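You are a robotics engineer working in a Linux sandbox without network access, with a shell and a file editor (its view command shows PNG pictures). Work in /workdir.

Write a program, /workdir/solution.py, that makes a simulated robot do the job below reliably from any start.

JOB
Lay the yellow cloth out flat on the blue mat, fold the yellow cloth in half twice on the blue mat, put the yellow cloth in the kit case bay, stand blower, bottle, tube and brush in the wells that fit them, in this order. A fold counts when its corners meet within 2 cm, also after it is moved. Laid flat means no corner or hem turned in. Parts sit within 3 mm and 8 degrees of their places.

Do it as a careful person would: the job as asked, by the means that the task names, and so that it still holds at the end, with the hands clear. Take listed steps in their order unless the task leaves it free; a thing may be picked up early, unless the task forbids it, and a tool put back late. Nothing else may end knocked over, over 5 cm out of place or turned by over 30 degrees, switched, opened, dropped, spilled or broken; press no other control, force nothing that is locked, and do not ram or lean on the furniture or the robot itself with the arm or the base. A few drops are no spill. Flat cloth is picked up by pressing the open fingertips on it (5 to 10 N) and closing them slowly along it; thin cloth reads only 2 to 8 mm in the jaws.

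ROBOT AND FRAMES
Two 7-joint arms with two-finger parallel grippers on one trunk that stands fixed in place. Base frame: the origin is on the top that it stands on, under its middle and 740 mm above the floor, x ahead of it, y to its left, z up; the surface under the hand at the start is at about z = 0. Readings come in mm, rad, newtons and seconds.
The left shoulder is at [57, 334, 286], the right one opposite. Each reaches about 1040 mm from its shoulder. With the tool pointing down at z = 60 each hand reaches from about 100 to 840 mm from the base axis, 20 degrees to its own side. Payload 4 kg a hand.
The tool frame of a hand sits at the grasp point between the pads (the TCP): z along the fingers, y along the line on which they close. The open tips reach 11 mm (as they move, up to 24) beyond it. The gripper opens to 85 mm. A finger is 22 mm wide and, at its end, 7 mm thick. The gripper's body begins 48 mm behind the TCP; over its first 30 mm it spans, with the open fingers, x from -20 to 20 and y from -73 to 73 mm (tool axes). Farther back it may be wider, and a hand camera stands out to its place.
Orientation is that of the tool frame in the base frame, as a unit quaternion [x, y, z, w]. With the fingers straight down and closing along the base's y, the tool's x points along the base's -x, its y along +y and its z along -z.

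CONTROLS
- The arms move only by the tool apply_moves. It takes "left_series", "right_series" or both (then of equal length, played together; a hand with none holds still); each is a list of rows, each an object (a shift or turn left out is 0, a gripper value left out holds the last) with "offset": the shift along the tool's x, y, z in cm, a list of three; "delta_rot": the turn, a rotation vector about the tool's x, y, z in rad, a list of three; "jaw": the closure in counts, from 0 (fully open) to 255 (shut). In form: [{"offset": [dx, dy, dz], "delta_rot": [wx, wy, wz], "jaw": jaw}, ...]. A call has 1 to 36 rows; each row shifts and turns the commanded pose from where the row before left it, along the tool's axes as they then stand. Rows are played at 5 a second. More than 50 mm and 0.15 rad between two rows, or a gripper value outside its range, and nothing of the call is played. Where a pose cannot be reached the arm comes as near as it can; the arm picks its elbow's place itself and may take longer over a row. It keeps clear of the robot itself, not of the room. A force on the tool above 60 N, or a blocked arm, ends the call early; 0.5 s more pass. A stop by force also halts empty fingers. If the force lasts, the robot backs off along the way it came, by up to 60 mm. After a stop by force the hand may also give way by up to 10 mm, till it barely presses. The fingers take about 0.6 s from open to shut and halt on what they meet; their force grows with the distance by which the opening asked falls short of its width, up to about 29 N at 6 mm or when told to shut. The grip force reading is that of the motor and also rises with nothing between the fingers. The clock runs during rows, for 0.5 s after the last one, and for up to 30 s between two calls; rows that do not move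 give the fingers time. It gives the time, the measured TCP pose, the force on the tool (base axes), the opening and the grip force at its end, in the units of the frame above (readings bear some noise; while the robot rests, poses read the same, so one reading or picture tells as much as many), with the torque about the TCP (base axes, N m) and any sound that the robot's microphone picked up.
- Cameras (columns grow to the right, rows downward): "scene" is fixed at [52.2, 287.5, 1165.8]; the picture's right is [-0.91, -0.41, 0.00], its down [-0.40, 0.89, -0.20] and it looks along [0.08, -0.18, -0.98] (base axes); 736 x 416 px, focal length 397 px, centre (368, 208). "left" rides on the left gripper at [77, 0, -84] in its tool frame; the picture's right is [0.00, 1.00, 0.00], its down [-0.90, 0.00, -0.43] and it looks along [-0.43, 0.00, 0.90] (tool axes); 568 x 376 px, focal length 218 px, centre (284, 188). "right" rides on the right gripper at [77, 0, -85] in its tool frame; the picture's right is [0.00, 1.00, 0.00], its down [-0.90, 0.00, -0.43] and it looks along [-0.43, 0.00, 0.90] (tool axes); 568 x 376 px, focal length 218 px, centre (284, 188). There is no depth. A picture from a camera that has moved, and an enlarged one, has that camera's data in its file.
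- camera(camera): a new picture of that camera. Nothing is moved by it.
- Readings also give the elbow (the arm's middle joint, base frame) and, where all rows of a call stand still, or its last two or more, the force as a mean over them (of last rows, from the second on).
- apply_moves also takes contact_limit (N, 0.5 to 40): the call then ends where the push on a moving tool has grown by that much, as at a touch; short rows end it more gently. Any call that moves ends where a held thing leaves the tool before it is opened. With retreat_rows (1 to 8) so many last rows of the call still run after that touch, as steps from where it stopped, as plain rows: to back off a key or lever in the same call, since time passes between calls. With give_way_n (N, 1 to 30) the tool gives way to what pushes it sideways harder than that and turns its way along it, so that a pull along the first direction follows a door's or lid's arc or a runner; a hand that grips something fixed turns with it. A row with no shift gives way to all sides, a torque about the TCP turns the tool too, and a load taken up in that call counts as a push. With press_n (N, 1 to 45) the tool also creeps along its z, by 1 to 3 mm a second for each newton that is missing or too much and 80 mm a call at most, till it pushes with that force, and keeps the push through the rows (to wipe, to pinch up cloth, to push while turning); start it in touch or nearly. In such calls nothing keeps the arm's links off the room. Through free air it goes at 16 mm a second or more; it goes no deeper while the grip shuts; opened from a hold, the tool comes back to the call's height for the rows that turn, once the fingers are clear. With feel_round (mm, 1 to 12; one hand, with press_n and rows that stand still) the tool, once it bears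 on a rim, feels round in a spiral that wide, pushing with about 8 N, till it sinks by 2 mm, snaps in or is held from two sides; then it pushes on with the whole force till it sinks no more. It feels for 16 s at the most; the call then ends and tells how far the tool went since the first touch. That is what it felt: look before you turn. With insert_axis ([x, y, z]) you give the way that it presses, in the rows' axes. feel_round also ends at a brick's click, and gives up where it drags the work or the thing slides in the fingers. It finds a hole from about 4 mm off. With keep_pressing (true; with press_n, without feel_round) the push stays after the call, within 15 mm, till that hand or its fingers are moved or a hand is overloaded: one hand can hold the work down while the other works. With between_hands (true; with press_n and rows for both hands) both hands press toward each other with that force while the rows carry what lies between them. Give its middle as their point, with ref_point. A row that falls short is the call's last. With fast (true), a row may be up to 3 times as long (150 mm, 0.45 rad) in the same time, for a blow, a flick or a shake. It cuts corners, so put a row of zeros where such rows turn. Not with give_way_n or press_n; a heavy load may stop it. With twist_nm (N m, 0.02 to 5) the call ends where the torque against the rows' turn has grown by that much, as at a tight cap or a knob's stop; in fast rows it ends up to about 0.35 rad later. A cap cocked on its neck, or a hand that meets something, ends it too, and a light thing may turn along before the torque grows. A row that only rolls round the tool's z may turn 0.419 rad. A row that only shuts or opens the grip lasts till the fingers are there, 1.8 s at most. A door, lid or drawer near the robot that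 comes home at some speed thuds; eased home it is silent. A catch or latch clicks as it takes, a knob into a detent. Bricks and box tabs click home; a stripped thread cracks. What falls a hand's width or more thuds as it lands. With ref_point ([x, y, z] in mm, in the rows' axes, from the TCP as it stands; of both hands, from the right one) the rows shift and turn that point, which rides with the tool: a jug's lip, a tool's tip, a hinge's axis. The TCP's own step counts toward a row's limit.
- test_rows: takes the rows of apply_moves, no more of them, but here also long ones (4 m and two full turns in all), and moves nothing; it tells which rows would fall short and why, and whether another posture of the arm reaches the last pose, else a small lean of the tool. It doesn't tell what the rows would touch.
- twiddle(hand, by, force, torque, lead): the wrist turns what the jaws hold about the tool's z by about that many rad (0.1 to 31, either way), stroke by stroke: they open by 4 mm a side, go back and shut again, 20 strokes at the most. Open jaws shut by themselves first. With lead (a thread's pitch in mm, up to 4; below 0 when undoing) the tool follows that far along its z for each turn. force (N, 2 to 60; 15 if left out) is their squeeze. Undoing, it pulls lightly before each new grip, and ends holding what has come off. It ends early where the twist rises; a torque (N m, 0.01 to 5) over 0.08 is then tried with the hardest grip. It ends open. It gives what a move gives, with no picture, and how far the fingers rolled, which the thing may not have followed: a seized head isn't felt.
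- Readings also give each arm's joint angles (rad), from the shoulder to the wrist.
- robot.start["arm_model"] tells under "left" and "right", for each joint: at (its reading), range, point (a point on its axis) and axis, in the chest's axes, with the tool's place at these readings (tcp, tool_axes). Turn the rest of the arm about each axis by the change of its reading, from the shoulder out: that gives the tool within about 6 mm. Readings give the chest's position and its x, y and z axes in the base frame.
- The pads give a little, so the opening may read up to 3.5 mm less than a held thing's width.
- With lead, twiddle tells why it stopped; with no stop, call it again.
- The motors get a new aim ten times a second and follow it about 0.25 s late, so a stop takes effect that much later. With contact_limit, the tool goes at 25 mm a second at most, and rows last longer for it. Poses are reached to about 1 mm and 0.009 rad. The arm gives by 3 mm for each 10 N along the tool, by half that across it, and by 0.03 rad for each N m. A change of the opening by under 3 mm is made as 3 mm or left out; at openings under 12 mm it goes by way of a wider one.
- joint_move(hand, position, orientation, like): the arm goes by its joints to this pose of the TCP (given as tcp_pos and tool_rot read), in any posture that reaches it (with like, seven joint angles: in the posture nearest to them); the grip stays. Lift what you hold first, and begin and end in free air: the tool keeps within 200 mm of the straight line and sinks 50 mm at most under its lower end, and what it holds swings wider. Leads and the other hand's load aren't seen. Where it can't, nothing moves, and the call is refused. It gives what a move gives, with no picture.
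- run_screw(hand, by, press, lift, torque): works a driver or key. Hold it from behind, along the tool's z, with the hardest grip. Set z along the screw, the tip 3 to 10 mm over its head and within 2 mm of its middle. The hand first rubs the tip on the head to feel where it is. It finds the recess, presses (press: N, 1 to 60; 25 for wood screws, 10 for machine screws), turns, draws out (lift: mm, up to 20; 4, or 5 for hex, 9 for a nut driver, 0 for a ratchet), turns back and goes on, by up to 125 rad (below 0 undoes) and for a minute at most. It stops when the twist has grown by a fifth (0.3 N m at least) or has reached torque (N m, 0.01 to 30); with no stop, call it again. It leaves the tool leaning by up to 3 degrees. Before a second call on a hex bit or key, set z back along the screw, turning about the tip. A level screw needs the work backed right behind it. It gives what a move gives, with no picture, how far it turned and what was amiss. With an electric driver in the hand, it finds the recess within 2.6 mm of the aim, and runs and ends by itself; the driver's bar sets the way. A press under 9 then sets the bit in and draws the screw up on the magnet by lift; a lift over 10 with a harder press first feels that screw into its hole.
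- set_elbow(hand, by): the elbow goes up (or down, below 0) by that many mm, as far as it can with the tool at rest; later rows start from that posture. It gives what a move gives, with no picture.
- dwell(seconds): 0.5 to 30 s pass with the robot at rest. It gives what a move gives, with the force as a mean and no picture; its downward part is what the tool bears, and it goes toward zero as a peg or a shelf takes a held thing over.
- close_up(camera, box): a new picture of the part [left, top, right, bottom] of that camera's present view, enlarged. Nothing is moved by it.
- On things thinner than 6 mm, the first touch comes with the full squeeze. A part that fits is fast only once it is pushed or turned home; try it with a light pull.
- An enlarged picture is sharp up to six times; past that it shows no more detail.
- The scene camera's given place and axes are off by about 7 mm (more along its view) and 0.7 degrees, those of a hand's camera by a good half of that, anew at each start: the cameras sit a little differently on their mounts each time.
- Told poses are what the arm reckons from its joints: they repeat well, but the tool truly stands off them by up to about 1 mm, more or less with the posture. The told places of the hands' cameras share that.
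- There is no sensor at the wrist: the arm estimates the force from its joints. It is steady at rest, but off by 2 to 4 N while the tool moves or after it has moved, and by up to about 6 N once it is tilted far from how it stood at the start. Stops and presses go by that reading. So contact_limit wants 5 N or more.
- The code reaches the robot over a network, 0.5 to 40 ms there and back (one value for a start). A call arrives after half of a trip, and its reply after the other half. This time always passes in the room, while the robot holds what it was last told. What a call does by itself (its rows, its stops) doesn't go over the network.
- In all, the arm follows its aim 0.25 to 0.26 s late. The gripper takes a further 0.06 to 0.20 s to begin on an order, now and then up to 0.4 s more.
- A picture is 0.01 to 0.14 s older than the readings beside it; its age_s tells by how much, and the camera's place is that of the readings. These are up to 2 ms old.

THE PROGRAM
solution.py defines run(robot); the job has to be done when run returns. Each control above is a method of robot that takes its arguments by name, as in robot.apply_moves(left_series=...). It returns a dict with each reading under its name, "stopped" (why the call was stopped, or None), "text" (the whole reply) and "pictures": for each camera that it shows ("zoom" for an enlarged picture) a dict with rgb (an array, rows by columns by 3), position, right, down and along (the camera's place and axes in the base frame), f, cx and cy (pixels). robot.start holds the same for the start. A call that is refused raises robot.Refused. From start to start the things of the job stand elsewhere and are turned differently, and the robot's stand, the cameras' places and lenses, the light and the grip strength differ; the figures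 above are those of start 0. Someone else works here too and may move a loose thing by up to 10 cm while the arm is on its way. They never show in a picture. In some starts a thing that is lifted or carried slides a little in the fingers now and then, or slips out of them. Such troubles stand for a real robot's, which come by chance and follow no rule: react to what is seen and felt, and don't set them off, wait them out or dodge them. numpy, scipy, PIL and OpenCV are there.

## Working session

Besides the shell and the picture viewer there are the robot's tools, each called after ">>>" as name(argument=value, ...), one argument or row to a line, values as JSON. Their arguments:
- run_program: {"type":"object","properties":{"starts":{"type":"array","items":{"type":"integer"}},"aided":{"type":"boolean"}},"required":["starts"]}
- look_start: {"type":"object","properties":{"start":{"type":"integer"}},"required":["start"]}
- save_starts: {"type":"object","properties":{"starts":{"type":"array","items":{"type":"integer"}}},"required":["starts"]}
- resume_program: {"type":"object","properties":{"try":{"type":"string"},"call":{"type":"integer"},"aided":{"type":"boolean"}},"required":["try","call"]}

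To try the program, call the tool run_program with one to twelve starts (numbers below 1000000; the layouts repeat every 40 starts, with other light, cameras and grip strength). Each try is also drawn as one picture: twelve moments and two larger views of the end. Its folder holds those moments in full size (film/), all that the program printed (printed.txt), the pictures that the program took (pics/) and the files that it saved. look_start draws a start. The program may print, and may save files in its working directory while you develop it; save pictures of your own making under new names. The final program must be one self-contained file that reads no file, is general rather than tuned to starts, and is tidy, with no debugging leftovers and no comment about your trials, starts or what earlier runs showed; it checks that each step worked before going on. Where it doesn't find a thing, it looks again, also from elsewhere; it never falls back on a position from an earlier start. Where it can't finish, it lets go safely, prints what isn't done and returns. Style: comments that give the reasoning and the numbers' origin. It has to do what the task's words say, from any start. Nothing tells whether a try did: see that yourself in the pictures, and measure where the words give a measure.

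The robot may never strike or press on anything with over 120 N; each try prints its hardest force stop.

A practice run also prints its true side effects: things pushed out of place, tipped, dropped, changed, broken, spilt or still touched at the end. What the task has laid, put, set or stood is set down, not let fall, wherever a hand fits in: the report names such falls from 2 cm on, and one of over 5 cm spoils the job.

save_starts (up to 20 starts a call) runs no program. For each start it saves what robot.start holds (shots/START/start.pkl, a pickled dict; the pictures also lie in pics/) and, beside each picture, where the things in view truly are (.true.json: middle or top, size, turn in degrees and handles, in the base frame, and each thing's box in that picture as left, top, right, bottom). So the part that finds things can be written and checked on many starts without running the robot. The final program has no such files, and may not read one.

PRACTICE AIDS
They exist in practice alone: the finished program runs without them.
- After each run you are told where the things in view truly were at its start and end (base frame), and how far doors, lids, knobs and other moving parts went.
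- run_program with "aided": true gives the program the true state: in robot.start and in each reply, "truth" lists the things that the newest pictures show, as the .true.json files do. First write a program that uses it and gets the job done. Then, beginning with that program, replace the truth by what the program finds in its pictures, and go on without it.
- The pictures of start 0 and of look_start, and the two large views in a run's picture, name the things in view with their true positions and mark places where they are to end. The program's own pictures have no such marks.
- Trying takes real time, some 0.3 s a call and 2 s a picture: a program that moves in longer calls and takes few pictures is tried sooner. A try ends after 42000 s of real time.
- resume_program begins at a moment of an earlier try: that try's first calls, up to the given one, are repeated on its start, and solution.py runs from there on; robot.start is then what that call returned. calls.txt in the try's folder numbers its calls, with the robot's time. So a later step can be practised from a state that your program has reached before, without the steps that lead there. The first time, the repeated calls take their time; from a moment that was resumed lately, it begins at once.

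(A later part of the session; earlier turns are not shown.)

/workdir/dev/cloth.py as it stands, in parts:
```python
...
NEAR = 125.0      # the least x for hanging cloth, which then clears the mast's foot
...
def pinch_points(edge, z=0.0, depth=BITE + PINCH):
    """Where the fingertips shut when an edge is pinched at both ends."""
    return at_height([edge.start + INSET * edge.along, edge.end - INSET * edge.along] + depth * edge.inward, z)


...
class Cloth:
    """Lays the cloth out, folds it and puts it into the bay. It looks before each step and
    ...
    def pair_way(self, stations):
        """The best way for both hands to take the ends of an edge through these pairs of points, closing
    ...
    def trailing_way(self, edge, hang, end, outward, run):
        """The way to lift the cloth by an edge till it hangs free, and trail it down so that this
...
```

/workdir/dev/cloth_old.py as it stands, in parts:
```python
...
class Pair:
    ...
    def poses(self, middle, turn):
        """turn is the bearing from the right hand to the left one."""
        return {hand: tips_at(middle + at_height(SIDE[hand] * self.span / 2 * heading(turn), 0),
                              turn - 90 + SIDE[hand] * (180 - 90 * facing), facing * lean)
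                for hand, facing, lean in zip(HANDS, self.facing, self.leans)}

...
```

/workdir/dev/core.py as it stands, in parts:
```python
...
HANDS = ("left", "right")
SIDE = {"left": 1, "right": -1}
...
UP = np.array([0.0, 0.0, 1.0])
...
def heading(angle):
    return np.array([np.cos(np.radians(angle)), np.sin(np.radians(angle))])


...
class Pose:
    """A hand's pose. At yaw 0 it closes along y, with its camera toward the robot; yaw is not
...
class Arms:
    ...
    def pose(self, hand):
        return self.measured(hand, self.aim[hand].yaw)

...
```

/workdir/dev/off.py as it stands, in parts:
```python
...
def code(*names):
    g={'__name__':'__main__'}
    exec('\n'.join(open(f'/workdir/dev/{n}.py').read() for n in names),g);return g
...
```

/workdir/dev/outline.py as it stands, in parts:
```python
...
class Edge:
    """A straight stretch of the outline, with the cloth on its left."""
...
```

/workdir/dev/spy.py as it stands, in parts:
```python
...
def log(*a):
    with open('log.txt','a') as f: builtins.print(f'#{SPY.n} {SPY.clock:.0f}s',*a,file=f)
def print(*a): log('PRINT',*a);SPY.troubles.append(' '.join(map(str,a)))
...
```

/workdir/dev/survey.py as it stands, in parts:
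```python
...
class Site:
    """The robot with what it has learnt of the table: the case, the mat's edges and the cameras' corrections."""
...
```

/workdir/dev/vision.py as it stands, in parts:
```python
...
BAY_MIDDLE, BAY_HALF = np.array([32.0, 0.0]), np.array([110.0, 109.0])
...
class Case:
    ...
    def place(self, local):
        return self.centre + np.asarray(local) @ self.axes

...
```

```bash
cd /workdir/dev; cat > fake.py <<'EOF'
from off import *
G=code('core','vision','survey','outline','hang','cloth','parts');G['log']=lambda *a:None;G['DEBUG']=False;G['R0']=lambda *a:''
globals().update({k:v for k,v in G.items() if not k.startswith('__')})
import types,time
def site(cx,cy):
    s=Site.__new__(Site);s.case=Case(np.array([cx,cy],float),0);s.far=cx+186;s.right=cy-732;s.things={};s.stood=[]
    s.arms=types.SimpleNamespace(aim={h:Pose([400,200*SIDE[h],380],90*SIDE[h]) for h in HANDS});return s
def show(w): return None if w is None else (round(w.cost),w.ends['left'],[(round(p.yaw),round(float(p.lean@heading(p.yaw)))) for q in(w.poses[0],w.poses[-1]) for p in q.values()])
def rect(x0,x1,y0,y1):
    P=np.array([[x1,y0],[x1,y1],[x0,y1],[x0,y0]],float)
    return {b:Edge(P[i],P[(i+1)%4]) for i,b in enumerate((0,90,180,270))}
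if __name__=='__main__':
  for cx,cy in((345,360),(295,360),(345,260),(295,260)):
    c=Cloth(site(cx,cy));m=c.middle;print('==',cx,cy,m)
    R=rect(m[0]-150,m[0]+150,m[1]-150,m[1]+150)
    for b,out in((0,0),(180,180),(90,0),(90,180),(270,0),(270,180)):
        t=time.time();end=m+150*heading(out);run=min(end[0]-29-NEAR,370) if out==0 else 335
        print('spread',b,out,show(c.trailing_way(R[b],281,end,out,run)),round(time.time()-t,1))
    def fold(R,o,layers):
        start,end=pinch_points(R[o]),pinch_points(R[(o+180)%360],4+3*layers)[::-1]
        t=time.time();print('fold',o,show(c.pair_way([start+s*(end-start)+90*np.sin(np.pi*s)*UP for s in np.linspace(0,1,11)])),round(time.time()-t,1))
    fold(R,180,1)
    R=rect(m[0],m[0]+150,m[1]-150,m[1]+150);fold(R,90,2);fold(R,270,2)
    for y in(m[1]-150,m[1]):
        R=rect(m[0],m[0]+150,y,y+150);print('stow',show(c.trailing_way(R[0],133,c.site.case.place(BAY_MIDDLE+[75,0]),0,135)))
EOF
python3 fake.py
```

```text
== 345 360 [363.  50.]
spread 0 0 (0, 1, [(90, 0), (-90, 0), (90, 0), (-90, 0)]) 0.0
spread 180 180 (20, 0, [(90, -10), (-90, 0), (90, -10), (-90, 0)]) 0.0
spread 90 0 None 0.0
spread 90 180 None 0.1
spread 270 0 None 0.1
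spread 270 180 (30, 0, [(180, 0), (-180, 0), (90, -10), (-270, 0)]) 0.0
fold 180 (10, 0, [(90, -10), (-90, 0), (90, 0), (-90, 0)]) 0.0
fold 90 (54, 0, [(180, -5), (-180, 20), (180, -5), (-180, 20)]) 0.3
fold 270 (54, 0, [(180, 20), (-180, -5), (180, 20), (-180, -5)]) 0.3
stow (54, 1, [(270, -5), (-90, 20), (270, -5), (-90, 20)])
stow (54, 1, [(270, -5), (-90, 20), (270, -5), (-90, 20)])
== 295 360 [313.  50.]
spread 0 0 (0, 1, [(90, 0), (-90, 0), (90, 0), (-90, 0)]) 0.0
spread 180 180 (30, 0, [(90, -15), (-90, 0), (90, -15), (-90, 0)]) 0.0
spread 90 0 None 0.1
spread 90 180 (34, 0, [(180, 0), (-180, 0), (270, 15), (-90, 0)]) 0.1
spread 270 0 (20, 1, [(0, 0), (-180, 0), (90, 0), (-90, 0)]) 0.1
spread 270 180 (34, 0, [(180, 0), (-180, 0), (90, -15), (-270, 0)]) 0.0
fold 180 (15, 0, [(90, -15), (-90, 0), (90, 0), (-90, 0)]) 0.0
fold 90 (34, 0, [(180, -5), (0, -10), (180, -5), (0, -10)]) 0.3
fold 270 (34, 1, [(180, -5), (0, -10), (180, -5), (0, -10)]) 0.3
stow (54, 1, [(270, -5), (-90, 20), (270, -5), (-90, 20)])
stow (54, 1, [(270, -5), (-90, 20), (270, -5), (-90, 20)])
== 345 260 [363. -50.]
spread 0 0 (0, 1, [(90, 0), (-90, 0), (90, 0), (-90, 0)]) 0.0
spread 180 180 (20, 0, [(90, 0), (-90, -10), (90, 0), (-90, -10)]) 0.0
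spread 90 0 None 0.0
spread 90 180 (30, 0, [(0, 0), (-180, 0), (90, 0), (-90, -10)]) 0.1
spread 270 0 None 0.1
spread 270 180 None 0.1
fold 180 (10, 0, [(90, 0), (-90, -10), (90, 0), (-90, 0)]) 0.0
fold 90 (54, 0, [(180, -5), (-180, 20), (180, -5), (-180, 20)]) 0.3
fold 270 (54, 0, [(180, 20), (-180, -5), (180, 20), (-180, -5)]) 0.4
stow (54, 1, [(270, -5), (-90, 20), (270, -5), (-90, 20)])
stow (54, 1, [(270, -5), (-90, 20), (270, -5), (-90, 20)])
== 295 260 [313. -50.]
spread 0 0 (0, 1, [(90, 0), (-90, 0), (90, 0), (-90, 0)]) 0.0
spread 180 180 (30, 0, [(90, 0), (-90, -15), (90, 0), (-90, -15)]) 0.1
spread 90 0 (20, 1, [(180, 0), (0, 0), (90, 0), (-90, 0)]) 0.0
spread 90 180 (34, 0, [(0, 0), (-180, 0), (90, 0), (-90, -15)]) 0.1
spread 270 0 None 0.1
spread 270 180 (34, 0, [(180, 0), (-180, 0), (90, 0), (-270, 15)]) 0.1
fold 180 (15, 0, [(90, 0), (-90, -15), (90, 0), (-90, 0)]) 0.0
fold 90 (34, 0, [(180, -5), (0, -10), (180, -5), (0, -10)]) 0.4
fold 270 (34, 1, [(180, -5), (0, -10), (180, -5), (0, -10)]) 0.4
stow (54, 1, [(270, -5), (-90, 20), (270, -5), (-90, 20)])
stow (54, 1, [(270, -5), (-90, 20), (270, -5), (-90, 20)])
```

>>> run_program(
  starts=[0,6,9,14,20,7],
  aided=true,
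)

```text
start 0: the program ran to its end; ended at 456 s after 347 calls; force stops 0; side effects: none; picture: runs/016_start0/film.png
truly, at the start (base frame, mm): yellow cloth middle [319.0, 46.0, 21.0], its own corners [[385.0, -47.0, 1.0], [312.0, 16.0, 10.0], [334.0, 154.0, 1.0], [312.0, -10.0, 38.0]], 19% lying open; blue mat top [235.0, 60.0, 0.0], turned 90.0 degrees; kit case bay top [377.0, 360.0, 4.0], turned 90.0 degrees; air blower middle [400.0, -134.0, 58.0], turned 28.0 degrees; lens fluid bottle middle [97.0, -131.0, 40.0], turned -44.0 degrees; swab tube middle [237.0, -161.0, 40.0], turned 1.0 degrees; lens brush middle [224.0, -102.0, 37.0], turned 115.0 degrees; kit case middle [345.0, 360.0, 14.0], turned 90.0 degrees
truly, at the end (base frame, mm): yellow cloth middle [327.0, 15.0, 17.0], its own corners [[337.0, 22.0, 1.0], [253.0, 61.0, 4.0], [372.0, 73.0, 1.0], [340.0, 13.0, 1.0]], 23% lying open; blue mat top [235.0, 60.0, 0.0], turned 90.0 degrees; kit case bay top [377.0, 360.0, 4.0], turned 90.0 degrees; air blower middle [399.0, -282.0, 58.0], turned 27.0 degrees; lens fluid bottle middle [300.0, -284.0, 40.0], turned -74.0 degrees; swab tube middle [240.0, -283.0, 40.0], turned 1.0 degrees; lens brush middle [479.0, -282.0, 37.0], turned 115.0 degrees; kit case middle [345.0, 360.0, 14.0], turned 90.0 degrees
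truly, parts that move: brown shipping box lid flap turns from 90 (shut) to 0 (open) degrees: 0 at the start, 0 to 0 on the way, 0 at the end; brown shipping box lid turns from 90 (shut) to 0 (open) degrees: 0 at the start, 0 to 0 on the way, 0 at the end; brown shipping box right lid wing turns from 90 (shut) to 0 (open) degrees: 0 at the start, 0 to 0 on the way, 0 at the end; brown shipping box left lid wing turns from 90 (shut) to 0 (open) degrees: 0 at the start, 0 to 0 on the way, 0 at the end
Trouble("the cloth didn't come to lie as it should") 456s stages 0000000 troubles 2

start 6: the program ran to its end; ended at 290 s after 366 calls; force stops 0; side effects: none; picture: runs/016_start6/film.png
truly, at the start (base frame, mm): yellow cloth middle [315.0, 42.0, 19.0], its own corners [[336.0, -80.0, 13.0], [301.0, 7.0, 1.0], [380.0, 123.0, 1.0], [253.0, 9.0, 11.0]], 22% lying open; blue mat top [235.0, 60.0, 0.0], turned 90.0 degrees; kit case bay top [377.0, 360.0, 4.0], turned 90.0 degrees; air blower middle [221.0, -201.0, 58.0], turned -140.0 degrees; lens fluid bottle middle [385.0, -224.0, 40.0], turned -7.0 degrees; swab tube middle [321.0, -176.0, 40.0], turned 85.0 degrees; lens brush middle [290.0, -248.0, 37.0], turned 128.0 degrees; kit case middle [345.0, 360.0, 14.0], turned 90.0 degrees
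truly, at the end (base frame, mm): yellow cloth middle [246.0, -19.0, 8.0], its own corners [[368.0, -198.0, 4.0], [257.0, -65.0, 1.0], [226.0, 167.0, 3.0], [252.0, -58.0, 1.0]], 38% lying open; blue mat top [235.0, 60.0, 0.0], turned 90.0 degrees; kit case bay top [377.0, 360.0, 4.0], turned 90.0 degrees; air blower middle [200.0, -283.0, 58.0], turned 170.0 degrees; lens fluid bottle middle [381.0, -281.0, 40.0], turned -8.0 degrees; swab tube middle [460.0, -281.0, 40.0], turned 85.0 degrees; lens brush middle [290.0, -248.0, 37.0], turned 128.0 degrees; kit case middle [345.0, 360.0, 14.0], turned 90.0 degrees
truly, parts that move: brown shipping box lid flap turns from 90 (shut) to 0 (open) degrees: 0 at the start, 0 to 0 on the way, 0 at the end; brown shipping box lid turns from 90 (shut) to 0 (open) degrees: 0 at the start, 0 to 0 on the way, 0 at the end; brown shipping box right lid wing turns from 90 (shut) to 0 (open) degrees: 0 at the start, 0 to 0 on the way, 0 at the end; brown shipping box left lid wing turns from 90 (shut) to 0 (open) degrees: 0 at the start, 0 to 0 on the way, 0 at the end
Trouble("the cloth didn't come to lie as it should") 290s stages 0000000 troubles 8

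start 9: the program ran to its end; ended at 329 s after 310 calls; force stops 0; side effects: none; picture: runs/016_start9/film.png
truly, at the start (base frame, mm): yellow cloth middle [304.0, 16.0, 18.0], its own corners [[306.0, -109.0, 1.0], [266.0, -16.0, 11.0], [333.0, 63.0, 2.0], [362.0, 23.0, 50.0]], 22% lying open; blue mat top [235.0, 60.0, 0.0], turned 90.0 degrees; kit case bay top [377.0, 360.0, 4.0], turned 90.0 degrees; air blower middle [147.0, -138.0, 58.0], turned 155.0 degrees; lens fluid bottle middle [365.0, -323.0, 40.0], turned 116.0 degrees; swab tube middle [263.0, -244.0, 40.0], turned -110.0 degrees; lens brush middle [350.0, -198.0, 37.0], turned 56.0 degrees; kit case middle [345.0, 360.0, 14.0], turned 90.0 degrees
truly, at the end (base frame, mm): yellow cloth middle [310.0, 69.0, 6.0], its own corners [[269.0, -69.0, 4.0], [475.0, -31.0, 4.0], [360.0, 41.0, 10.0], [233.0, 206.0, 17.0]], 54% lying open; blue mat top [235.0, 60.0, 0.0], turned 90.0 degrees; kit case bay top [377.0, 360.0, 4.0], turned 90.0 degrees; air blower middle [340.0, -262.0, 58.0], turned 125.0 degrees; lens fluid bottle middle [365.0, -323.0, 40.0], turned 116.0 degrees; swab tube middle [260.0, -282.0, 40.0], turned -110.0 degrees; lens brush middle [440.0, -282.0, 37.0], turned 56.0 degrees; kit case middle [345.0, 360.0, 14.0], turned 90.0 degrees
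truly, parts that move: brown shipping box lid flap turns from 90 (shut) to 0 (open) degrees: 0 at the start, 0 to 0 on the way, 0 at the end; brown shipping box lid turns from 90 (shut) to 0 (open) degrees: 0 at the start, 0 to 0 on the way, 0 at the end; brown shipping box right lid wing turns from 90 (shut) to 0 (open) degrees: 0 at the start, 0 to 0 on the way, 0 at the end; brown shipping box left lid wing turns from 90 (shut) to 0 (open) degrees: 0 at the start, 0 to 0 on the way, 0 at the end
Trouble("the cloth didn't come to lie as it should") 329s stages 0000000 troubles 5

start 14: the program ran to its end; ended at 121 s after 167 calls; force stops 0; side effects: oc fluid on the floor; picture: runs/016_start14/film.png
truly, at the start (base frame, mm): yellow cloth middle [241.0, 30.0, 20.0], its own corners [[245.0, -88.0, 1.0], [227.0, 0.0, 11.0], [276.0, 157.0, 1.0], [225.0, 10.0, 47.0]], 19% lying open; blue mat top [235.0, 60.0, 0.0], turned 90.0 degrees; kit case bay top [377.0, 360.0, 4.0], turned 90.0 degrees; air blower middle [390.0, -135.0, 58.0], turned 34.0 degrees; lens fluid bottle middle [441.0, -220.0, 40.0], turned 33.0 degrees; swab tube middle [324.0, -277.0, 40.0], turned 137.0 degrees; lens brush middle [232.0, -165.0, 37.0], turned 56.0 degrees; kit case middle [345.0, 360.0, 14.0], turned 90.0 degrees
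truly, at the end (base frame, mm): yellow cloth middle [241.0, 30.0, 20.0], its own corners [[245.0, -88.0, 1.0], [227.0, 0.0, 11.0], [276.0, 157.0, 1.0], [225.0, 10.0, 47.0]], 19% lying open; blue mat top [235.0, 60.0, 0.0], turned 90.0 degrees; kit case bay top [377.0, 360.0, 4.0], turned 90.0 degrees; air blower middle [380.0, -301.0, 58.0], turned 63.0 degrees; lens fluid bottle middle [775.0, -411.0, -725.0], turned -64.0 degrees; lens brush middle [240.0, -281.0, 37.0], turned 56.0 degrees; kit case middle [345.0, 360.0, 14.0], turned 90.0 degrees; brown shipping box lid flap middle [315.0, 643.0, 2.0], turned to 0.0 degrees (shut 90.0, open 0.0)
truly, parts that move: brown shipping box lid flap turns from 90 (shut) to 0 (open) degrees: 0 at the start, 0 to 0 on the way, 0 at the end; brown shipping box lid turns from 90 (shut) to 0 (open) degrees: 0 at the start, 0 to 0 on the way, 0 at the end; brown shipping box right lid wing turns from 90 (shut) to 0 (open) degrees: 0 at the start, 0 to 0 on the way, 0 at the end; brown shipping box left lid wing turns from 90 (shut) to 0 (open) degrees: 0 at the start, 0 to 0 on the way, 0 at the end
Trouble("the blower wasn't found") 119s stages  troubles 4

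start 20: the program ran to its end; ended at 494 s after 315 calls; force stops 0; side effects: none; picture: runs/016_start20/film.png
truly, at the start (base frame, mm): yellow cloth middle [283.0, 7.0, 20.0], its own corners [[276.0, -119.0, 11.0], [251.0, -23.0, 7.0], [356.0, 127.0, 3.0], [249.0, -24.0, 64.0]], 21% lying open; blue mat top [235.0, 60.0, 0.0], turned 90.0 degrees; kit case bay top [377.0, 360.0, 4.0], turned 90.0 degrees; air blower middle [337.0, -204.0, 58.0], turned 3.0 degrees; lens fluid bottle middle [212.0, -262.0, 40.0], turned -123.0 degrees; swab tube middle [339.0, -299.0, 40.0], turned -65.0 degrees; lens brush middle [266.0, -268.0, 37.0], turned 57.0 degrees; kit case middle [345.0, 360.0, 14.0], turned 90.0 degrees
truly, at the end (base frame, mm): yellow cloth middle [307.0, 23.0, 17.0], its own corners [[405.0, 68.0, 3.0], [370.0, 56.0, 1.0], [393.0, 21.0, 1.0], [312.0, 50.0, 25.0]], 17% lying open; blue mat top [235.0, 60.0, 0.0], turned 90.0 degrees; kit case bay top [377.0, 360.0, 4.0], turned 90.0 degrees; air blower middle [421.0, -280.0, 58.0], turned 3.0 degrees; lens fluid bottle middle [212.0, -262.0, 40.0], turned -123.0 degrees; swab tube middle [339.0, -299.0, 40.0], turned -65.0 degrees; lens brush middle [266.0, -268.0, 37.0], turned 57.0 degrees; kit case middle [345.0, 360.0, 14.0], turned 90.0 degrees
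truly, parts that move: brown shipping box lid flap turns from 90 (shut) to 0 (open) degrees: 0 at the start, 0 to 0 on the way, 0 at the end; brown shipping box lid turns from 90 (shut) to 0 (open) degrees: 0 at the start, 0 to 0 on the way, 0 at the end; brown shipping box right lid wing turns from 90 (shut) to 0 (open) degrees: 0 at the start, 0 to 0 on the way, 0 at the end; brown shipping box left lid wing turns from 90 (shut) to 0 (open) degrees: 0 at the start, 0 to 0 on the way, 0 at the end
Trouble("the cloth didn't come to lie as it should") 494s stages 0000000 troubles 3

start 7: the program ran to its end; ended at 649 s after 546 calls; force stops 0; side effects: none; picture: runs/016_start7/film.png
truly, at the start (base frame, mm): yellow cloth middle [151.0, 13.0, 16.0], its own corners [[188.0, -117.0, 23.0], [144.0, -30.0, 5.0], [210.0, 137.0, 2.0], [99.0, -32.0, 5.0]], 27% lying open; blue mat top [185.0, 10.0, 0.0], turned 90.0 degrees; kit case bay top [327.0, 310.0, 4.0], turned 90.0 degrees; air blower middle [186.0, -356.0, 58.0], turned 137.0 degrees; lens fluid bottle middle [274.0, -254.0, 40.0], turned -109.0 degrees; swab tube middle [152.0, -164.0, 40.0], turned 114.0 degrees; lens brush middle [120.0, -238.0, 37.0], turned 111.0 degrees; kit case middle [295.0, 310.0, 14.0], turned 90.0 degrees
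truly, at the end (base frame, mm): yellow cloth middle [273.0, -29.0, 13.0], its own corners [[164.0, -184.0, 11.0], [203.0, -28.0, 14.0], [373.0, 66.0, 12.0], [249.0, -14.0, 12.0]], 24% lying open; blue mat top [185.0, 10.0, 0.0], turned 90.0 degrees; kit case bay top [327.0, 310.0, 4.0], turned 90.0 degrees; air blower middle [186.0, -356.0, 58.0], turned 137.0 degrees; lens fluid bottle middle [280.0, -350.0, 40.0], turned -139.0 degrees; swab tube middle [360.0, -330.0, 40.0], turned 87.0 degrees; lens brush middle [418.0, -334.0, 37.0], turned 170.0 degrees; kit case middle [295.0, 310.0, 14.0], turned 90.0 degrees
truly, parts that move: brown shipping box lid flap turns from 90 (shut) to 0 (open) degrees: 0 at the start, 0 to 0 on the way, 0 at the end; brown shipping box lid turns from 90 (shut) to 0 (open) degrees: 0 at the start, 0 to 0 on the way, 0 at the end; brown shipping box right lid wing turns from 90 (shut) to 0 (open) degrees: 0 at the start, 0 to 0 on the way, 0 at the end; brown shipping box left lid wing turns from 90 (shut) to 0 (open) degrees: 0 at the start, 0 to 0 on the way, 0 at the end
Trouble("the cloth didn't come to lie as it should") 649s stages 0000000 troubles 7
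```

```bash
cd /workdir; cat runs/016_start14/log.txt | cut -c1-260; echo; grep -v "elbow\|look o" runs/016_start0/log.txt | cut -c1-220
```

```text
#32 25s look o00
#44 28s locate {'blower': ('[389,-135,0]', True, 0.93, 'err[-0.6,-0.1,0.0]'), 'bottle': ('[441,-221,0]', True, 0.72, 'err[-0.4,-0.7,0.0]'), 'tube': ('[324,-277,0]', True, 0.9, 'err[0.1,-0.1,0.0]'), 'brush': ('[231,-165,0]', True, 0.83, 'err[-0.6,0.0,0.0]')}
#45 28s elbow right 59
#46 31s    ! ['right hand out of reach, approached as far as the arm can: row 1']
#46 31s elbow now 13
#49 34s pick bottle right -90 30 [1.5,0.0,0.0] 0.92 err[1.1,-0.7,0.0]
#51 38s grip 29.3 16.8
#55 42s hold [30.0,52.0,-0.0] -0.24 -> [18.0,94.5,6.4] 0.29 true err[-0.2,-28.9,14.6]tilt4
#60 48s stands bottle [2.1,-11.4,0.0] 0.33 err[0.1,27.0,25.0]tilt90
#60 48s PRINT Trying again: the bottle doesn't stand where it was set down
#74 53s locate {'blower': ('[390,-135,0]', True, 0.92, 'err[-0.5,-0.5,0.0]'), 'bottle': ('[439,-280,15]', False, 0.74, 'err[-0.9,0.2,0.0]tilt90'), 'tube': ('[324,-277,0]', True, 0.89, 'err[0.1,-0.3,0.0]'), 'brush': ('[232,-165,0]', True, 0.82, 'err[0.2,-0.2,0.
#78 57s pick brush right -45 30 [0.6,0.2,0.0] 0.82 err[0.8,0.0,0.0]
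#80 61s grip 15.6 19.5
#84 64s hold [30.0,55.0,-0.0] 0.63 -> [30.5,54.5,0.2] 0.64 true err[0.1,0.3,0.4]
#89 70s stands brush [0.8,0.4,0.0] 0.82 err[0.8,-0.2,0.0]
#93 73s pick blower right -90 30 [0.8,0.6,0.0] 0.96 err[0.3,0.1,0.0]
#95 77s grip 44.8 6.8
#99 82s hold [30.0,54.0,-0.0] 0.67 -> [29.5,55.5,1.1] 0.73 true err[0.2,0.2,0.4]
#104 88s stands blower [0.6,0.6,0.0] 0.96 err[0.6,-0.0,0.0]
#104 88s PRINT Trying again: no way was found to move the bottle
#118 93s locate {'blower': ('[379,-302,0]', True, 0.92, 'err[-0.9,-0.7,0.0]'), 'bottle': ('[440,-280,15]', False, 0.74, 'err[-0.7,-0.1,0.0]tilt90'), 'tube': ('[324,-278,0]', True, 0.89, 'err[-0.1,-0.6,0.0]'), 'brush': ('[240,-281,0]', True, 0.79, 'err[-0.2,-0.
#122 96s pick bottle right -88 -38 [1.1,0.0,0.0] 0.91 err[0.4,-0.1,0.0]tilt90
#124 100s grip 29.6 16.4
#126 102s    ! ['stopped in row 5 (right hand): the held thing left the tool; the commanded pose is now the measured one']
#126 102s PRINT Trying again: a move ended early: stopped in row 5 (right hand): the held thing left the tool; the commanded pose is now the measured one
#126 102s PRINT While setting a thing aside: the bottle isn't in the hand
#127 104s    ! ['heard: thud']
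#140 108s locate {'blower': ('[379,-301,0]', True, 0.95, 'err[-0.7,-0.2,0.0]'), 'bottle': ('[54,3,15]', False, 0.39, 'err[-746.8,383.5,740.0]tilt90'), 'tube': ('[324,-277,0]', True, 0.91, 'err[-0.1,-0.3,0.0]'), 'brush': ('[239,-281,0]', True, 0.79, 'err[-0.5,-
#152 111s locate {'blower': ('[380,-302,0]', True, 0.94, 'err[-0.1,-0.5,0.0]'), 'bottle': ('[57,-2,15]', False, 0.34, 'err[-746.7,381.0,740.0]tilt90'), 'tube': ('[324,-278,0]', True, 0.91, 'err[-0.1,-0.6,0.0]'), 'brush': ('[239,-282,0]', True, 0.86, 'err[-0.6,
#161 115s locate {'blower': ('[379,-301,0]', True, 0.95, 'err[-0.5,-0.1,0.0]'), 'bottle': ('[52,5,15]', False, 0.41, 'err[-746.2,383.4,740.0]tilt90'), 'tube': ('[324,-278,0]', True, 0.93, 'err[0.1,-0.8,0.0]'), 'brush': ('[240,-282,0]', True, 0.81, 'err[0.1,-0.
#167 119s locate {'blower': (None, None, 0.0, None), 'bottle': ('[53,6,15]', False, 0.45, 'err[-746.3,385.3,740.0]tilt90'), 'tube': (None, None, 0.0, None), 'brush': (None, None, 0.0, None)}
#167 119s Traceback (most recent call last):
  File "solution.py", line 1804, in clear_mat
    self.park(in_the_way[troubles % len(in_the_way)].name)
    ~~~~~~~~~^^^^^^^^^^^^^^^^^^^^^^^^^^^^^^^^^^^^^^^^^^^^^
  File "solution.py", line 1770, in park
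    self.set_down(*place)
    ~~~~~~~~~~~~~^^^^^^^^
  File "solution.py", line 1742, in set_down
    self.carry(at_height(spot, 15), yaw)
    ~~~~~~~~~~^^^^^^^^^^^^^^^^^^^^^^^^^^
  File "solution.py", line 1694, in carry
    self.arms.go(Step({hand: way[0]}, speed=80), *(Step({hand: pose}, speed=150) for pose in way[1:]))
    ~~~~~~~~~~~~^^^^^^^^^^^^^^^^^^^^^^^^^^^^^^^^^^^^^^^^^^^^^^^^^^^^^^^^^^^^^^^^^^^^^^^^^^^^^^^^^^^^^^
  File "solution.py", line 287, in go
    raise Trouble(f"a move ended early: {cause}")
<run_path>.Trouble: a move ended early: stopped in row 5 (right hand): the held thing left the tool; the commanded pose is now the measured one

During handling of the above exception, another exception occurred:

Traceback (most recent call last):
  File "solution.py", line 1965, in run
    try: f(r);end='ok'
         ~^^^
  File "solution.py", line 1977, in run
    p.clear_mat(c.look())
    ~~~~~~~~~~~^^^^^^^^^^
  File "solution.py", line 1809, in clear_mat
    self.locate()
    ~~~~~~~~~~~^^
  File "solution.py", line 1599, in locate
    raise Trouble(f"the {missing[0]} wasn't found")
<run_path>.Trouble: the blower wasn't found


#21 18s    ! ['left hand out of reach, approached as far as the arm can: row 1']
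#22 21s    ! ['right hand out of reach, approached as far as the arm can: row 1']
#46 32s locate {'blower': ('[400,-135,0]', True, 0.91, 'err[-0.2,-1.1,0.0]'), 'bottle': ('[98,-132,0]', True, 0.62, 'err[0.7,-0.6,0.0]'), 'tube': ('[236,-163,0]', True, 0.91, 'err[-0.7,-2.0,0.0]'), 'brush': ('[222,-103,0
#50 36s pick tube right -60 30 [0.8,1.1,0.0] 0.92 err[0.0,-0.9,0.0]
#52 39s grip 23.1 27.7
#56 43s hold [30.0,52.0,0.0] 0.6 -> [30.5,50.0,0.9] 0.64 true err[1.0,-0.2,0.5]
#61 49s stands tube [0.2,-0.8,0.0] 0.92 err[0.2,-1.2,0.0]
#65 52s pick blower right -90 30 [0.8,1.1,0.0] 0.96 err[0.5,-0.0,0.0]
#67 57s grip 44.4 7.4
#71 61s hold [30.0,54.0,-0.0] 0.82 -> [30.5,57.3,-0.1] 0.85 true err[0.9,-0.8,0.1]
#76 67s stands blower [-0.8,0.6,0.0] 0.96 err[0.2,-0.9,0.0]
#80 72s pick bottle right 0 30 [0.4,1.1,0.0] 0.55 err[1.0,0.6,0.0]
#82 76s grip 29.9 27.6
#86 81s hold [30.0,52.0,-0.0] 0.48 -> [29.5,50.0,2.0] 0.6 true err[1.8,-0.4,-0.1]
#91 87s stands bottle [0.9,-0.9,0.0] 0.63 err[0.9,-0.4,0.0]
#95 90s pick brush right -60 30 [1.7,0.9,0.0] 0.79 err[0.0,-0.5,0.0]
#97 94s grip 16.1 28.6
#101 99s hold [30.0,55.0,0.0] 0.63 -> [30.8,56.3,-0.1] 0.63 true err[1.7,-1.2,-0.7]
#106 105s stands brush [0.2,0.6,0.0] 0.78 err[1.2,-0.9,0.0]
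#106 105s CLEARED
#118 114s sides [[221,188],[54,96]] 16.7
#118 114s STAGE 0 [[385,-47,1],[312,16,10],[334,154,1],[312,-10,38]] top 65 open 0.19
#118 114s corner [345,-34,24] 30.0 [0,0]
#121 128s pinch {'left': (4.0, '[0,1,7]')}
#145 158s tips [(275, np.float64(6.6)), (287, np.float64(4.3)), (298, np.float64(3.5)), (311, np.float64(3.0)), (334, np.float64(2.8))]
#147 173s snatch 275 3.3 99 [387,-27,229] -82 7.3
#148 177s level 249 [1.5, 7.3]
#162 192s sides [[298,289],[207,139]] 13.4
#162 192s STAGE 0 [[262,141,5],[421,134,1],[326,-148,1],[317,-80,2]] top 30 open 0.54
#162 192s spread 242 faces 176 to 180
#165 195s shift [-1,0] 0.98
#166 195s shift [-3,0] 0.97
#166 195s way 1 [(86, '[0,0]'), (-94, '[0,0]'), (90, '[0,0]'), (-90, '[0,0]')]
#168 198s pinch {'left': (3.3, '[-2,0,6]'), 'right': (2.9, '[-4,4,5]')}
#169 201s corner [387,122,24] 30.0 [0,0]
#172 210s pinch {'left': (1.5, '[0,1,7]')}
#196 240s tips [(306, np.float64(6.3)), (322, np.float64(4.5)), (250, np.float64(3.1)), (248, np.float64(2.8)), (324, np.float64(2.5)), (250, np.float64(1.5))]
#198 259s snatch 306 3.7 85 [354,-22,191] -82 2.0
#199 263s level 282 [1.5, 2.0]
#213 278s sides [[297,345],[325,154]] 25.0
#213 278s STAGE 0 [[443,26,1],[202,209,7],[305,-65,1],[327,-193,1]] top 25 open 0.71
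#213 278s spread 305 faces 58 to 0
#216 282s shift [-3,4] 0.97
#217 282s shift [3,0] 0.96
#217 282s way 23 [(148, '[8,-5]'), (-32, '[0,0]'), (90, '[0,0]'), (-90, '[0,0]')]
#219 285s pinch {'left': (2.0, '[2,3,6]'), 'right': (2.4, '[1,4,5]')}
#220 291s hanging [1.5, 2.0]
#235 307s sides [[297,313],[303,264]] 10.8
#235 307s STAGE 0 [[468,-103,2],[516,193,1],[203,184,1],[228,-127,1]] top 19 open 0.89
#235 307s spread 310 faces -175 to 180
#238 311s shift [0,3] 0.99
#239 311s shift [-1,0] 0.99
#239 311s way 16 [(95, '[0,-5]'), (-85, '[0,0]'), (90, '[0,-10]'), (-90, '[0,0]')]
#241 314s pinch {'left': (2.0, '[-2,0,4]'), 'right': (2.0, '[-3,2,4]')}
#242 319s hanging [2.0, 1.5]
#257 335s sides [[313,314],[315,300]] 6.4
#257 335s STAGE 0 [[523,-116,1],[530,197,4],[220,207,1],[213,-102,1]] top 7 open 0.99
#257 335s spread 307 faces 179 to 180
#260 339s shift [-1,3] 0.99
#261 339s shift [-1,0] 0.97
#261 339s way 15 [(89, '[0,-5]'), (-91, '[0,0]'), (90, '[0,-10]'), (-90, '[0,0]')]
#263 342s pinch {'left': (2.0, '[-3,-1,6]'), 'right': (2.0, '[-2,3,5]')}
#264 348s hanging [2.0, 2.0]
#279 364s sides [[314,308],[312,300]] 6.5
#279 364s STAGE 0 [[517,-118,1],[519,197,3],[214,206,1],[208,-103,1]] top 9 open 0.96
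#279 364s corner [501,162,24] 30.0 [0,0]
#282 375s pinch {'left': (2.9, '[-1,1,5]')}
#306 406s tips [(305, np.float64(5.4)), (316, np.float64(5.3))]
#308 416s snatch 305 2.2 95 [378,-27,196] -82 0.0
#311 425s snatch 316 2.0 112 [330,-47,189] -82 0.0
#312 428s PRINT Trying again: no second corner of the hanging cloth could be taken
#322 447s    ! ['left hand out of reach, approached as far as the arm can: row 1']
#330 452s sides [[158,131],[177,131]] 42.9
#330 452s STAGE 0 [[337,22,1],[253,61,4],[372,73,1],[340,13,1]] top 57 open 0.23
#330 452s corner [391,5,24] 30.0 [0,0]
#331 452s    test: left hand would fall short: row 2, 3 (row 2: joint 1 at its end (1 is at the shoulder); short by 22.0 mm and 0.035 rad; another posture of the arm reaches the last pose)
#332 452s    test: left hand would fall short: row 2, 3, 4 (row 2: joint 1 at its end (1 is at the shoulder); short by 4.0 mm and 0.0 rad; another posture of the arm reaches the last pose)
#333 452s    test: left hand would fall short: row 3, 4 (row 3: joint 1 at its end (1 is at the shoulder); short by 22.0 mm and 0.035 rad; another posture of the arm reaches the last pose)
#334 452s    test: left hand would fall short: row 3, 4, 5 (row 3: joint 1 at its end (1 is at the shoulder); short by 4.0 mm and 0.0 rad; another posture of the arm reaches the last pose)
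#335 452s    test: left hand would fall short: row 3, 4, 5, 6 (row 3: joint 1 at its end (1 is at the shoulder); short by 4.0 mm and 0.0 rad; another posture of the arm reaches the last pose)
#336 452s    test: left hand would fall short: row 4, 5, 6 (row 4: joint 1 at its end (1 is at the shoulder); short by 4.0 mm and 0.0 rad; another posture of the arm reaches the last pose)
#337 452s    test: left hand would fall short: row 4, 5 (row 4: joint 1 at its end (1 is at the shoulder); short by 31.0 mm and 0.0 rad; another posture of the arm reaches the last pose)
#338 453s    ! ['left hand out of reach, approached as far as the arm can: row 1']
#339 453s    test: left hand would fall short: row 2, 3 (row 2: joint 1 at its end (1 is at the shoulder); short by 22.0 mm and 0.035 rad; another posture of the arm reaches the last pose)
#340 453s    test: left hand would fall short: row 2, 3, 4 (row 2: joint 1 at its end (1 is at the shoulder); short by 4.0 mm and 0.0 rad; another posture of the arm reaches the last pose)
#341 453s    test: left hand would fall short: row 3, 4 (row 3: joint 1 at its end (1 is at the shoulder); short by 22.0 mm and 0.035 rad; another posture of the arm reaches the last pose)
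#342 453s    test: left hand would fall short: row 3, 4, 5 (row 3: joint 1 at its end (1 is at the shoulder); short by 4.0 mm and 0.0 rad; another posture of the arm reaches the last pose)
#343 453s    test: left hand would fall short: row 3, 4, 5, 6 (row 3: joint 1 at its end (1 is at the shoulder); short by 4.0 mm and 0.0 rad; another posture of the arm reaches the last pose)
#344 453s    test: left hand would fall short: row 4, 5, 6 (row 4: joint 1 at its end (1 is at the shoulder); short by 4.0 mm and 0.0 rad; another posture of the arm reaches the last pose)
#345 453s    test: left hand would fall short: row 4, 5 (row 4: joint 1 at its end (1 is at the shoulder); short by 31.0 mm and 0.0 rad; another posture of the arm reaches the last pose)
#345 453s PRINT Trying again: no clear way was found for the hands
#347 456s Traceback (most recent call last):
  File "solution.py", line 1965, in run
    try: f(r);end='ok'
         ~^^^
  File "solution.py", line 1979, in run
    c.finish()
    ~~~~~~~~^^
  File "solution.py", line 1525, in finish
    raise Trouble("the cloth didn't come to lie as it should")
<run_path>.Trouble: the cloth didn't come to lie as it should
```

```bash
cd /workdir; ls runs/016_start14 runs/016_start14/film; sed -n '46,62p;120,128p' runs/016_start14/calls.txt | cut -c1-200; ls runs/016_start14/pics | sed -n '1,200p' | grep png | tr '\n' ' '
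```

```text
runs/016_start14:
calls.txt
film
film.png
hold055.jpg
hold084.jpg
hold099.jpg
log.txt
o00.pkl
o00.png
pics
printed.txt
solution.py

runs/016_start14/film:
00_0s.png
01_12s.png
02_25s.png
03_31s.png
04_44s.png
05_57s.png
06_69s.png
07_82s.png
08_93s.png
09_98s.png
10_111s.png
11_121s.png
46 30.9 s set_elbow
47 30.9 s test_rows
48 33.9 s apply_moves
49 33.9 s close_up
50 35.8 s apply_moves
51 38.3 s apply_moves
52 40.4 s apply_moves
53 41.7 s apply_moves
54 41.7 s close_up
55 41.7 s close_up
56 43.2 s apply_moves
57 44.3 s apply_moves
58 46.6 s apply_moves
59 48.1 s apply_moves
60 48.1 s close_up
61 49.7 s apply_moves
62 50.6 s apply_moves
120 93.7 s test_rows
121 96.3 s apply_moves
122 96.3 s close_up
123 98.3 s apply_moves
124 100.2 s apply_moves
125 100.9 s apply_moves
126 102.2 s apply_moves
127 103.9 s apply_moves
128 105.5 s apply_moves
000_left.png 000_right.png 000_scene.png 003_left.png 004_right.png 005_zoom.png 006_zoom.png 009_zoom.png 010_left.png 011_right.png 013_zoom.png 014_left.png 015_right.png 018_zoom.png 019_right.png 021_zoom.png 022_right.png 026_left.png 027_right.png 030_zoom.png 031_zoom.png 035_zoom.png 036_zoom.png 039_left.png 040_right.png 041_zoom.png 042_zoom.png 043_zoom.png 044_zoom.png 045_zoom.png 046_zoom.png 047_zoom.png 048_zoom.png 054_zoom.png 060_zoom.png 061_zoom.png 067_zoom.png 073_left.png 074_right.png 075_zoom.png 076_zoom.png 077_zoom.png 078_zoom.png 079_zoom.png 080_zoom.png 081_zoom.png 082_zoom.png 087_zoom.png 093_zoom.png 094_zoom.png 100_zoom.png 104_zoom.png 111_zoom.png 112_right.png 118_zoom.png 124_left.png 125_right.png 126_zoom.png 127_zoom.png 128_zoom.png 129_zoom.png 130_zoom.png 131_zoom.png 132_zoom.png 133_zoom.png 137_zoom.png 148_left.png 149_right.png 150_zoom.png 151_zoom.png 152_zoom.png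 153_zoom.png 154_zoom.png 155_zoom.png 156_zoom.png 157_zoom.png 161_left.png 162_right.png 163_zoom.png 164_zoom.png 165_zoom.png 166_zoom.png 167_zoom.png 168_zoom.png 169_zoom.png 170_zoom.png 173_left.png 174_right.png 175_zoom.png 176_zoom.png 177_zoom.png 178_zoom.png 179_zoom.png 183_left.png 184_right.png 185_zoom.png 186_zoom.png 
```

View /workdir/runs/016_start14/hold055.jpg

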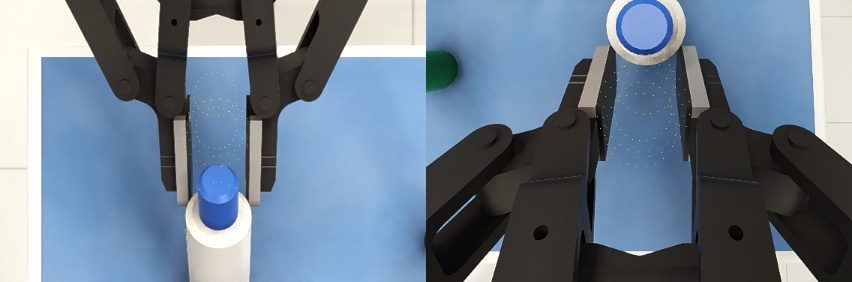

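```bash
cd /workdir; cat > lg <<'EOF'
#!/bin/bash
# cloth log digest
sed -n '/CLEARED/,$p' runs/$1/log.txt | grep -v "elbow\|look o\|shift\| way \|^ \|^Trace\|^$\|During\|Traceback" | sed 's/np.float64//g; s/; another posture.*//; s/the commanded pose.*//; s/(1 is at the shoulder)//' | awk '/test:/{if(t++)next} !/test:/{t=0} {print}' | cut -c1-${2:-150}
EOF
chmod +x lg; for s in 6 9; do echo == $s; ./lg 016_start$s; done
```

```text
== 6
#140 114s CLEARED
#145 123s    ! ['right hand out of reach, approached as far as the arm can: row 1']
#153 128s sides [[239,149],[99,117]] 30.2
#153 128s STAGE 0 [[336,-80,13],[301,7,1],[380,123,1],[253,9,11]] top 63 open 0.22
#153 128s corner [348,137,24] 30.0 [0,0]
#156 136s pinch {'left': (0.0, '[-2,-2,10]')}
#157 140s corner [353,130,24] 30.0 [0,0]
#158 142s    ! ['right hand out of reach, approached as far as the arm can: row 1']
#161 147s pinch {'left': (2.0, '[-2,0,9]')}
#185 178s tips [(291, (6.0)), (276, (3.3)), (260, (3.2)), (304, (3.0)), (336, (1.6))]
#187 199s snatch 291 3.3 71 [365,-6,203] -82 3.6
#188 203s level 268 [1.6, 3.2]
#195 219s    ! ['left hand out of reach, approached as far as the arm can: row 1']
#200 224s    ! ['left hand out of reach, approached as far as the arm can: row 1']
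#204 226s sides [[419,253],[107,164]] 31.8
#204 226s STAGE 0 [[368,-198,4],[257,-65,1],[226,167,3],[252,-58,1]] top 45 open 0.38
#204 226s corner [348,-168,24] 30.0 [0,0]
#205 226s    test: left hand would fall short: row 3, 4 (row 3: joint 1 at its end ; short by 161.0 mm and 0.489 rad
#212 227s    ! ['right hand out of reach, approached as far as the arm can: row 1']
#213 227s    test: left hand would fall short: row 3, 4 (row 3: joint 1 at its end ; short by 161.0 mm and 0.489 rad
#230 237s    ! ['left hand out of reach, approached as far as the arm can: row 1']
#234 239s sides [[420,250],[109,165]] 30.7
#234 239s STAGE 0 [[368,-198,4],[257,-65,1],[226,167,3],[252,-58,1]] top 45 open 0.38
#234 239s corner [346,-167,24] 30.0 [0,0]
#235 239s    test: left hand would fall short: row 3, 4 (row 3: joint 1 at its end ; short by 161.0 mm and 0.489 rad
#259 249s    ! ['left hand out of reach, approached as far as the arm can: row 1']
#263 251s sides [[419,253],[108,164]] 32.2
#263 251s STAGE 0 [[368,-198,4],[257,-65,1],[226,167,3],[252,-58,1]] top 45 open 0.38
#263 251s corner [329,-158,24] 30.0 [0,0]
#264 251s    test: left hand would fall short: row 3, 4 (row 3: joint 1 at its end ; short by 154.0 mm and 0.471 rad
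#288 261s    ! ['left hand out of reach, approached as far as the arm can: row 1']
#292 263s sides [[421,246],[114,164]] 29.7
#292 263s STAGE 0 [[368,-198,4],[257,-65,1],[226,167,3],[252,-58,1]] top 45 open 0.38
#292 263s corner [363,-175,24] 30.0 [0,0]
#293 263s    test: left hand would fall short: row 3, 4 (row 3: joint 1 at its end ; short by 167.0 mm and 0.489 rad
#317 274s    ! ['left hand out of reach, approached as far as the arm can: row 1']
#321 276s sides [[420,250],[111,163]] 31.0
#321 276s STAGE 0 [[368,-198,4],[257,-65,1],[226,167,3],[252,-58,1]] top 45 open 0.38
#321 276s corner [343,-165,24] 30.0 [0,0]
#322 276s    test: left hand would fall short: row 3, 4 (row 3: joint 1 at its end ; short by 158.0 mm and 0.489 rad
#346 286s    ! ['left hand out of reach, approached as far as the arm can: row 1']
#350 288s sides [[418,255],[107,163]] 32.4
#350 288s STAGE 0 [[368,-198,4],[257,-65,1],[226,167,3],[252,-58,1]] top 45 open 0.38
#350 288s corner [359,-173,24] 30.0 [0,0]
#351 288s    test: left hand would fall short: row 3, 4 (row 3: joint 1 at its end ; short by 165.0 mm and 0.489 rad
<run_path>.Trouble: the cloth didn't come to lie as it should
== 9
#90 84s CLEARED
#102 92s sides [[233,220],[97,80]] 19.6
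#102 92s STAGE 0 [[306,-109,1],[266,-16,11],[333,63,2],[362,23,50]] top 66 open 0.22
#102 92s corner [315,-30,24] 40.0 [0,0]
#105 100s pinch {'left': (5.7, '[-1,1,13]')}
#129 131s tips [(248, (3.7)), (226, (0.2))]
#132 150s snatch 248 9.0 15 [341,70,239] -82 1.7
#133 154s level 230 [2.3, 1.7]
#147 169s sides [[212,343],[217,44]] 69.4
#147 169s STAGE 0 [[145,108,7],[168,72,3],[225,-107,1],[304,178,5]] top 50 open 0.31
#147 169s corner [288,133,24] 30.0 [0,0]
#150 177s pinch {'left': (2.1, '[-2,0,7]')}
#174 207s tips [(282, (7.2)), (315, (6.7)), (313, (6.6)), (272, (6.0)), (261, (4.0)), (266, (3.8)), (284, (3.6)), (278, (2.6)), (339, (2.1))]
#177 230s snatch 282 5.8 64 [385,13,211] -72 1.7
#178 235s level 259 [2.1, 1.7]
#185 247s    ! ['left hand out of reach, approached as far as the arm can: row 1']
#193 253s sides [[147,284],[260,257]] 26.5
#193 253s STAGE 0 [[269,-69,4],[475,-31,4],[360,41,10],[233,206,17]] top 26 open 0.54
#193 253s corner [263,-49,24] 30.0 [0,0]
#195 258s    ! ['left hand out of reach, approached as far as the arm can: row 12 (row 12: joint 1 at its end ; short by 16.0 mm and 0.07 rad)']
#196 259s    ! ['left hand out of reach, approached as far as the arm can: row 1']
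#197 261s    ! ['right hand out of reach, approached as far as the arm can: row 1']
#198 262s    ! ['left hand out of reach, approached as far as the arm can: row 2 (row 2: joint 1 at its end ; short by 25.0 mm and 0.122 rad)']
#198 262s PRINT Trying again: a move ended early: left hand out of reach, approached as far as the arm can: row 2 (row 2: joint 1 at its end ; short b
#201 265s    ! ['left hand out of reach, approached as far as the arm can: row 1']
#206 274s    ! ['left hand out of reach, approached as far as the arm can: row 1']
#214 280s sides [[145,285],[260,259]] 26.1
#214 280s STAGE 0 [[269,-69,4],[475,-31,4],[360,41,10],[233,206,17]] top 26 open 0.54
#214 280s corner [447,-20,24] 30.0 [0,0]
#215 280s    test: left hand would fall short: row 3, 4 (row 3: joint 1 at its end ; short by 43.0 mm and 0.244 rad
#222 281s    ! ['left hand out of reach, approached as far as the arm can: row 1']
#223 282s    ! ['right hand out of reach, approached as far as the arm can: row 1']
#224 282s    test: left hand would fall short: row 3, 4 (row 3: joint 1 at its end ; short by 43.0 mm and 0.244 rad
#244 293s sides [[152,282],[258,256]] 25.4
#244 293s STAGE 0 [[269,-69,4],[475,-31,4],[360,41,10],[233,206,17]] top 26 open 0.54
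#244 293s corner [427,-23,24] 30.0 [0,0]
#245 293s    test: left hand would fall short: row 3, 4 (row 3: joint 1 at its end ; short by 45.0 mm and 0.244 rad
#252 295s    ! ['left hand out of reach, approached as far as the arm can: row 1']
#253 296s    ! ['right hand out of reach, approached as far as the arm can: row 1']
#254 296s    test: left hand would fall short: row 3, 4 (row 3: joint 1 at its end ; short by 45.0 mm and 0.244 rad
#274 307s sides [[150,281],[258,256]] 25.4
#274 307s STAGE 0 [[269,-69,4],[475,-31,4],[360,41,10],[233,206,17]] top 26 open 0.54
#274 307s corner [432,-22,24] 30.0 [0,0]
#275 307s    test: left hand would fall short: row 3, 4 (row 3: joint 1 at its end ; short by 44.0 mm and 0.244 rad
#282 309s    ! ['left hand out of reach, approached as far as the arm can: row 1']
#283 310s    ! ['right hand out of reach, approached as far as the arm can: row 1']
#284 310s    test: left hand would fall short: row 3, 4 (row 3: joint 1 at its end ; short by 44.0 mm and 0.227 rad
#304 320s sides [[146,283],[259,258]] 25.9
#304 320s STAGE 0 [[269,-69,4],[475,-31,4],[360,41,10],[233,206,17]] top 26 open 0.54
#304 320s corner [264,-49,24] 30.0 [0,0]
#306 325s    ! ['left hand out of reach, approached as far as the arm can: row 12 (row 12: joint 1 at its end ; short by 16.0 mm and 0.07 rad)']
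#307 326s    ! ['left hand out of reach, approached as far as the arm can: row 1']
#308 327s    ! ['left hand out of reach, approached as far as the arm can: row 2 (row 2: joint 1 at its end ; short by 25.0 mm and 0.105 rad)']
#308 327s PRINT Trying again: a move ended early: left hand out of reach, approached as far as the arm can: row 2 (row 2: joint 1 at its end ; short b
<run_path>.Trouble: the cloth didn't come to lie as it should
```

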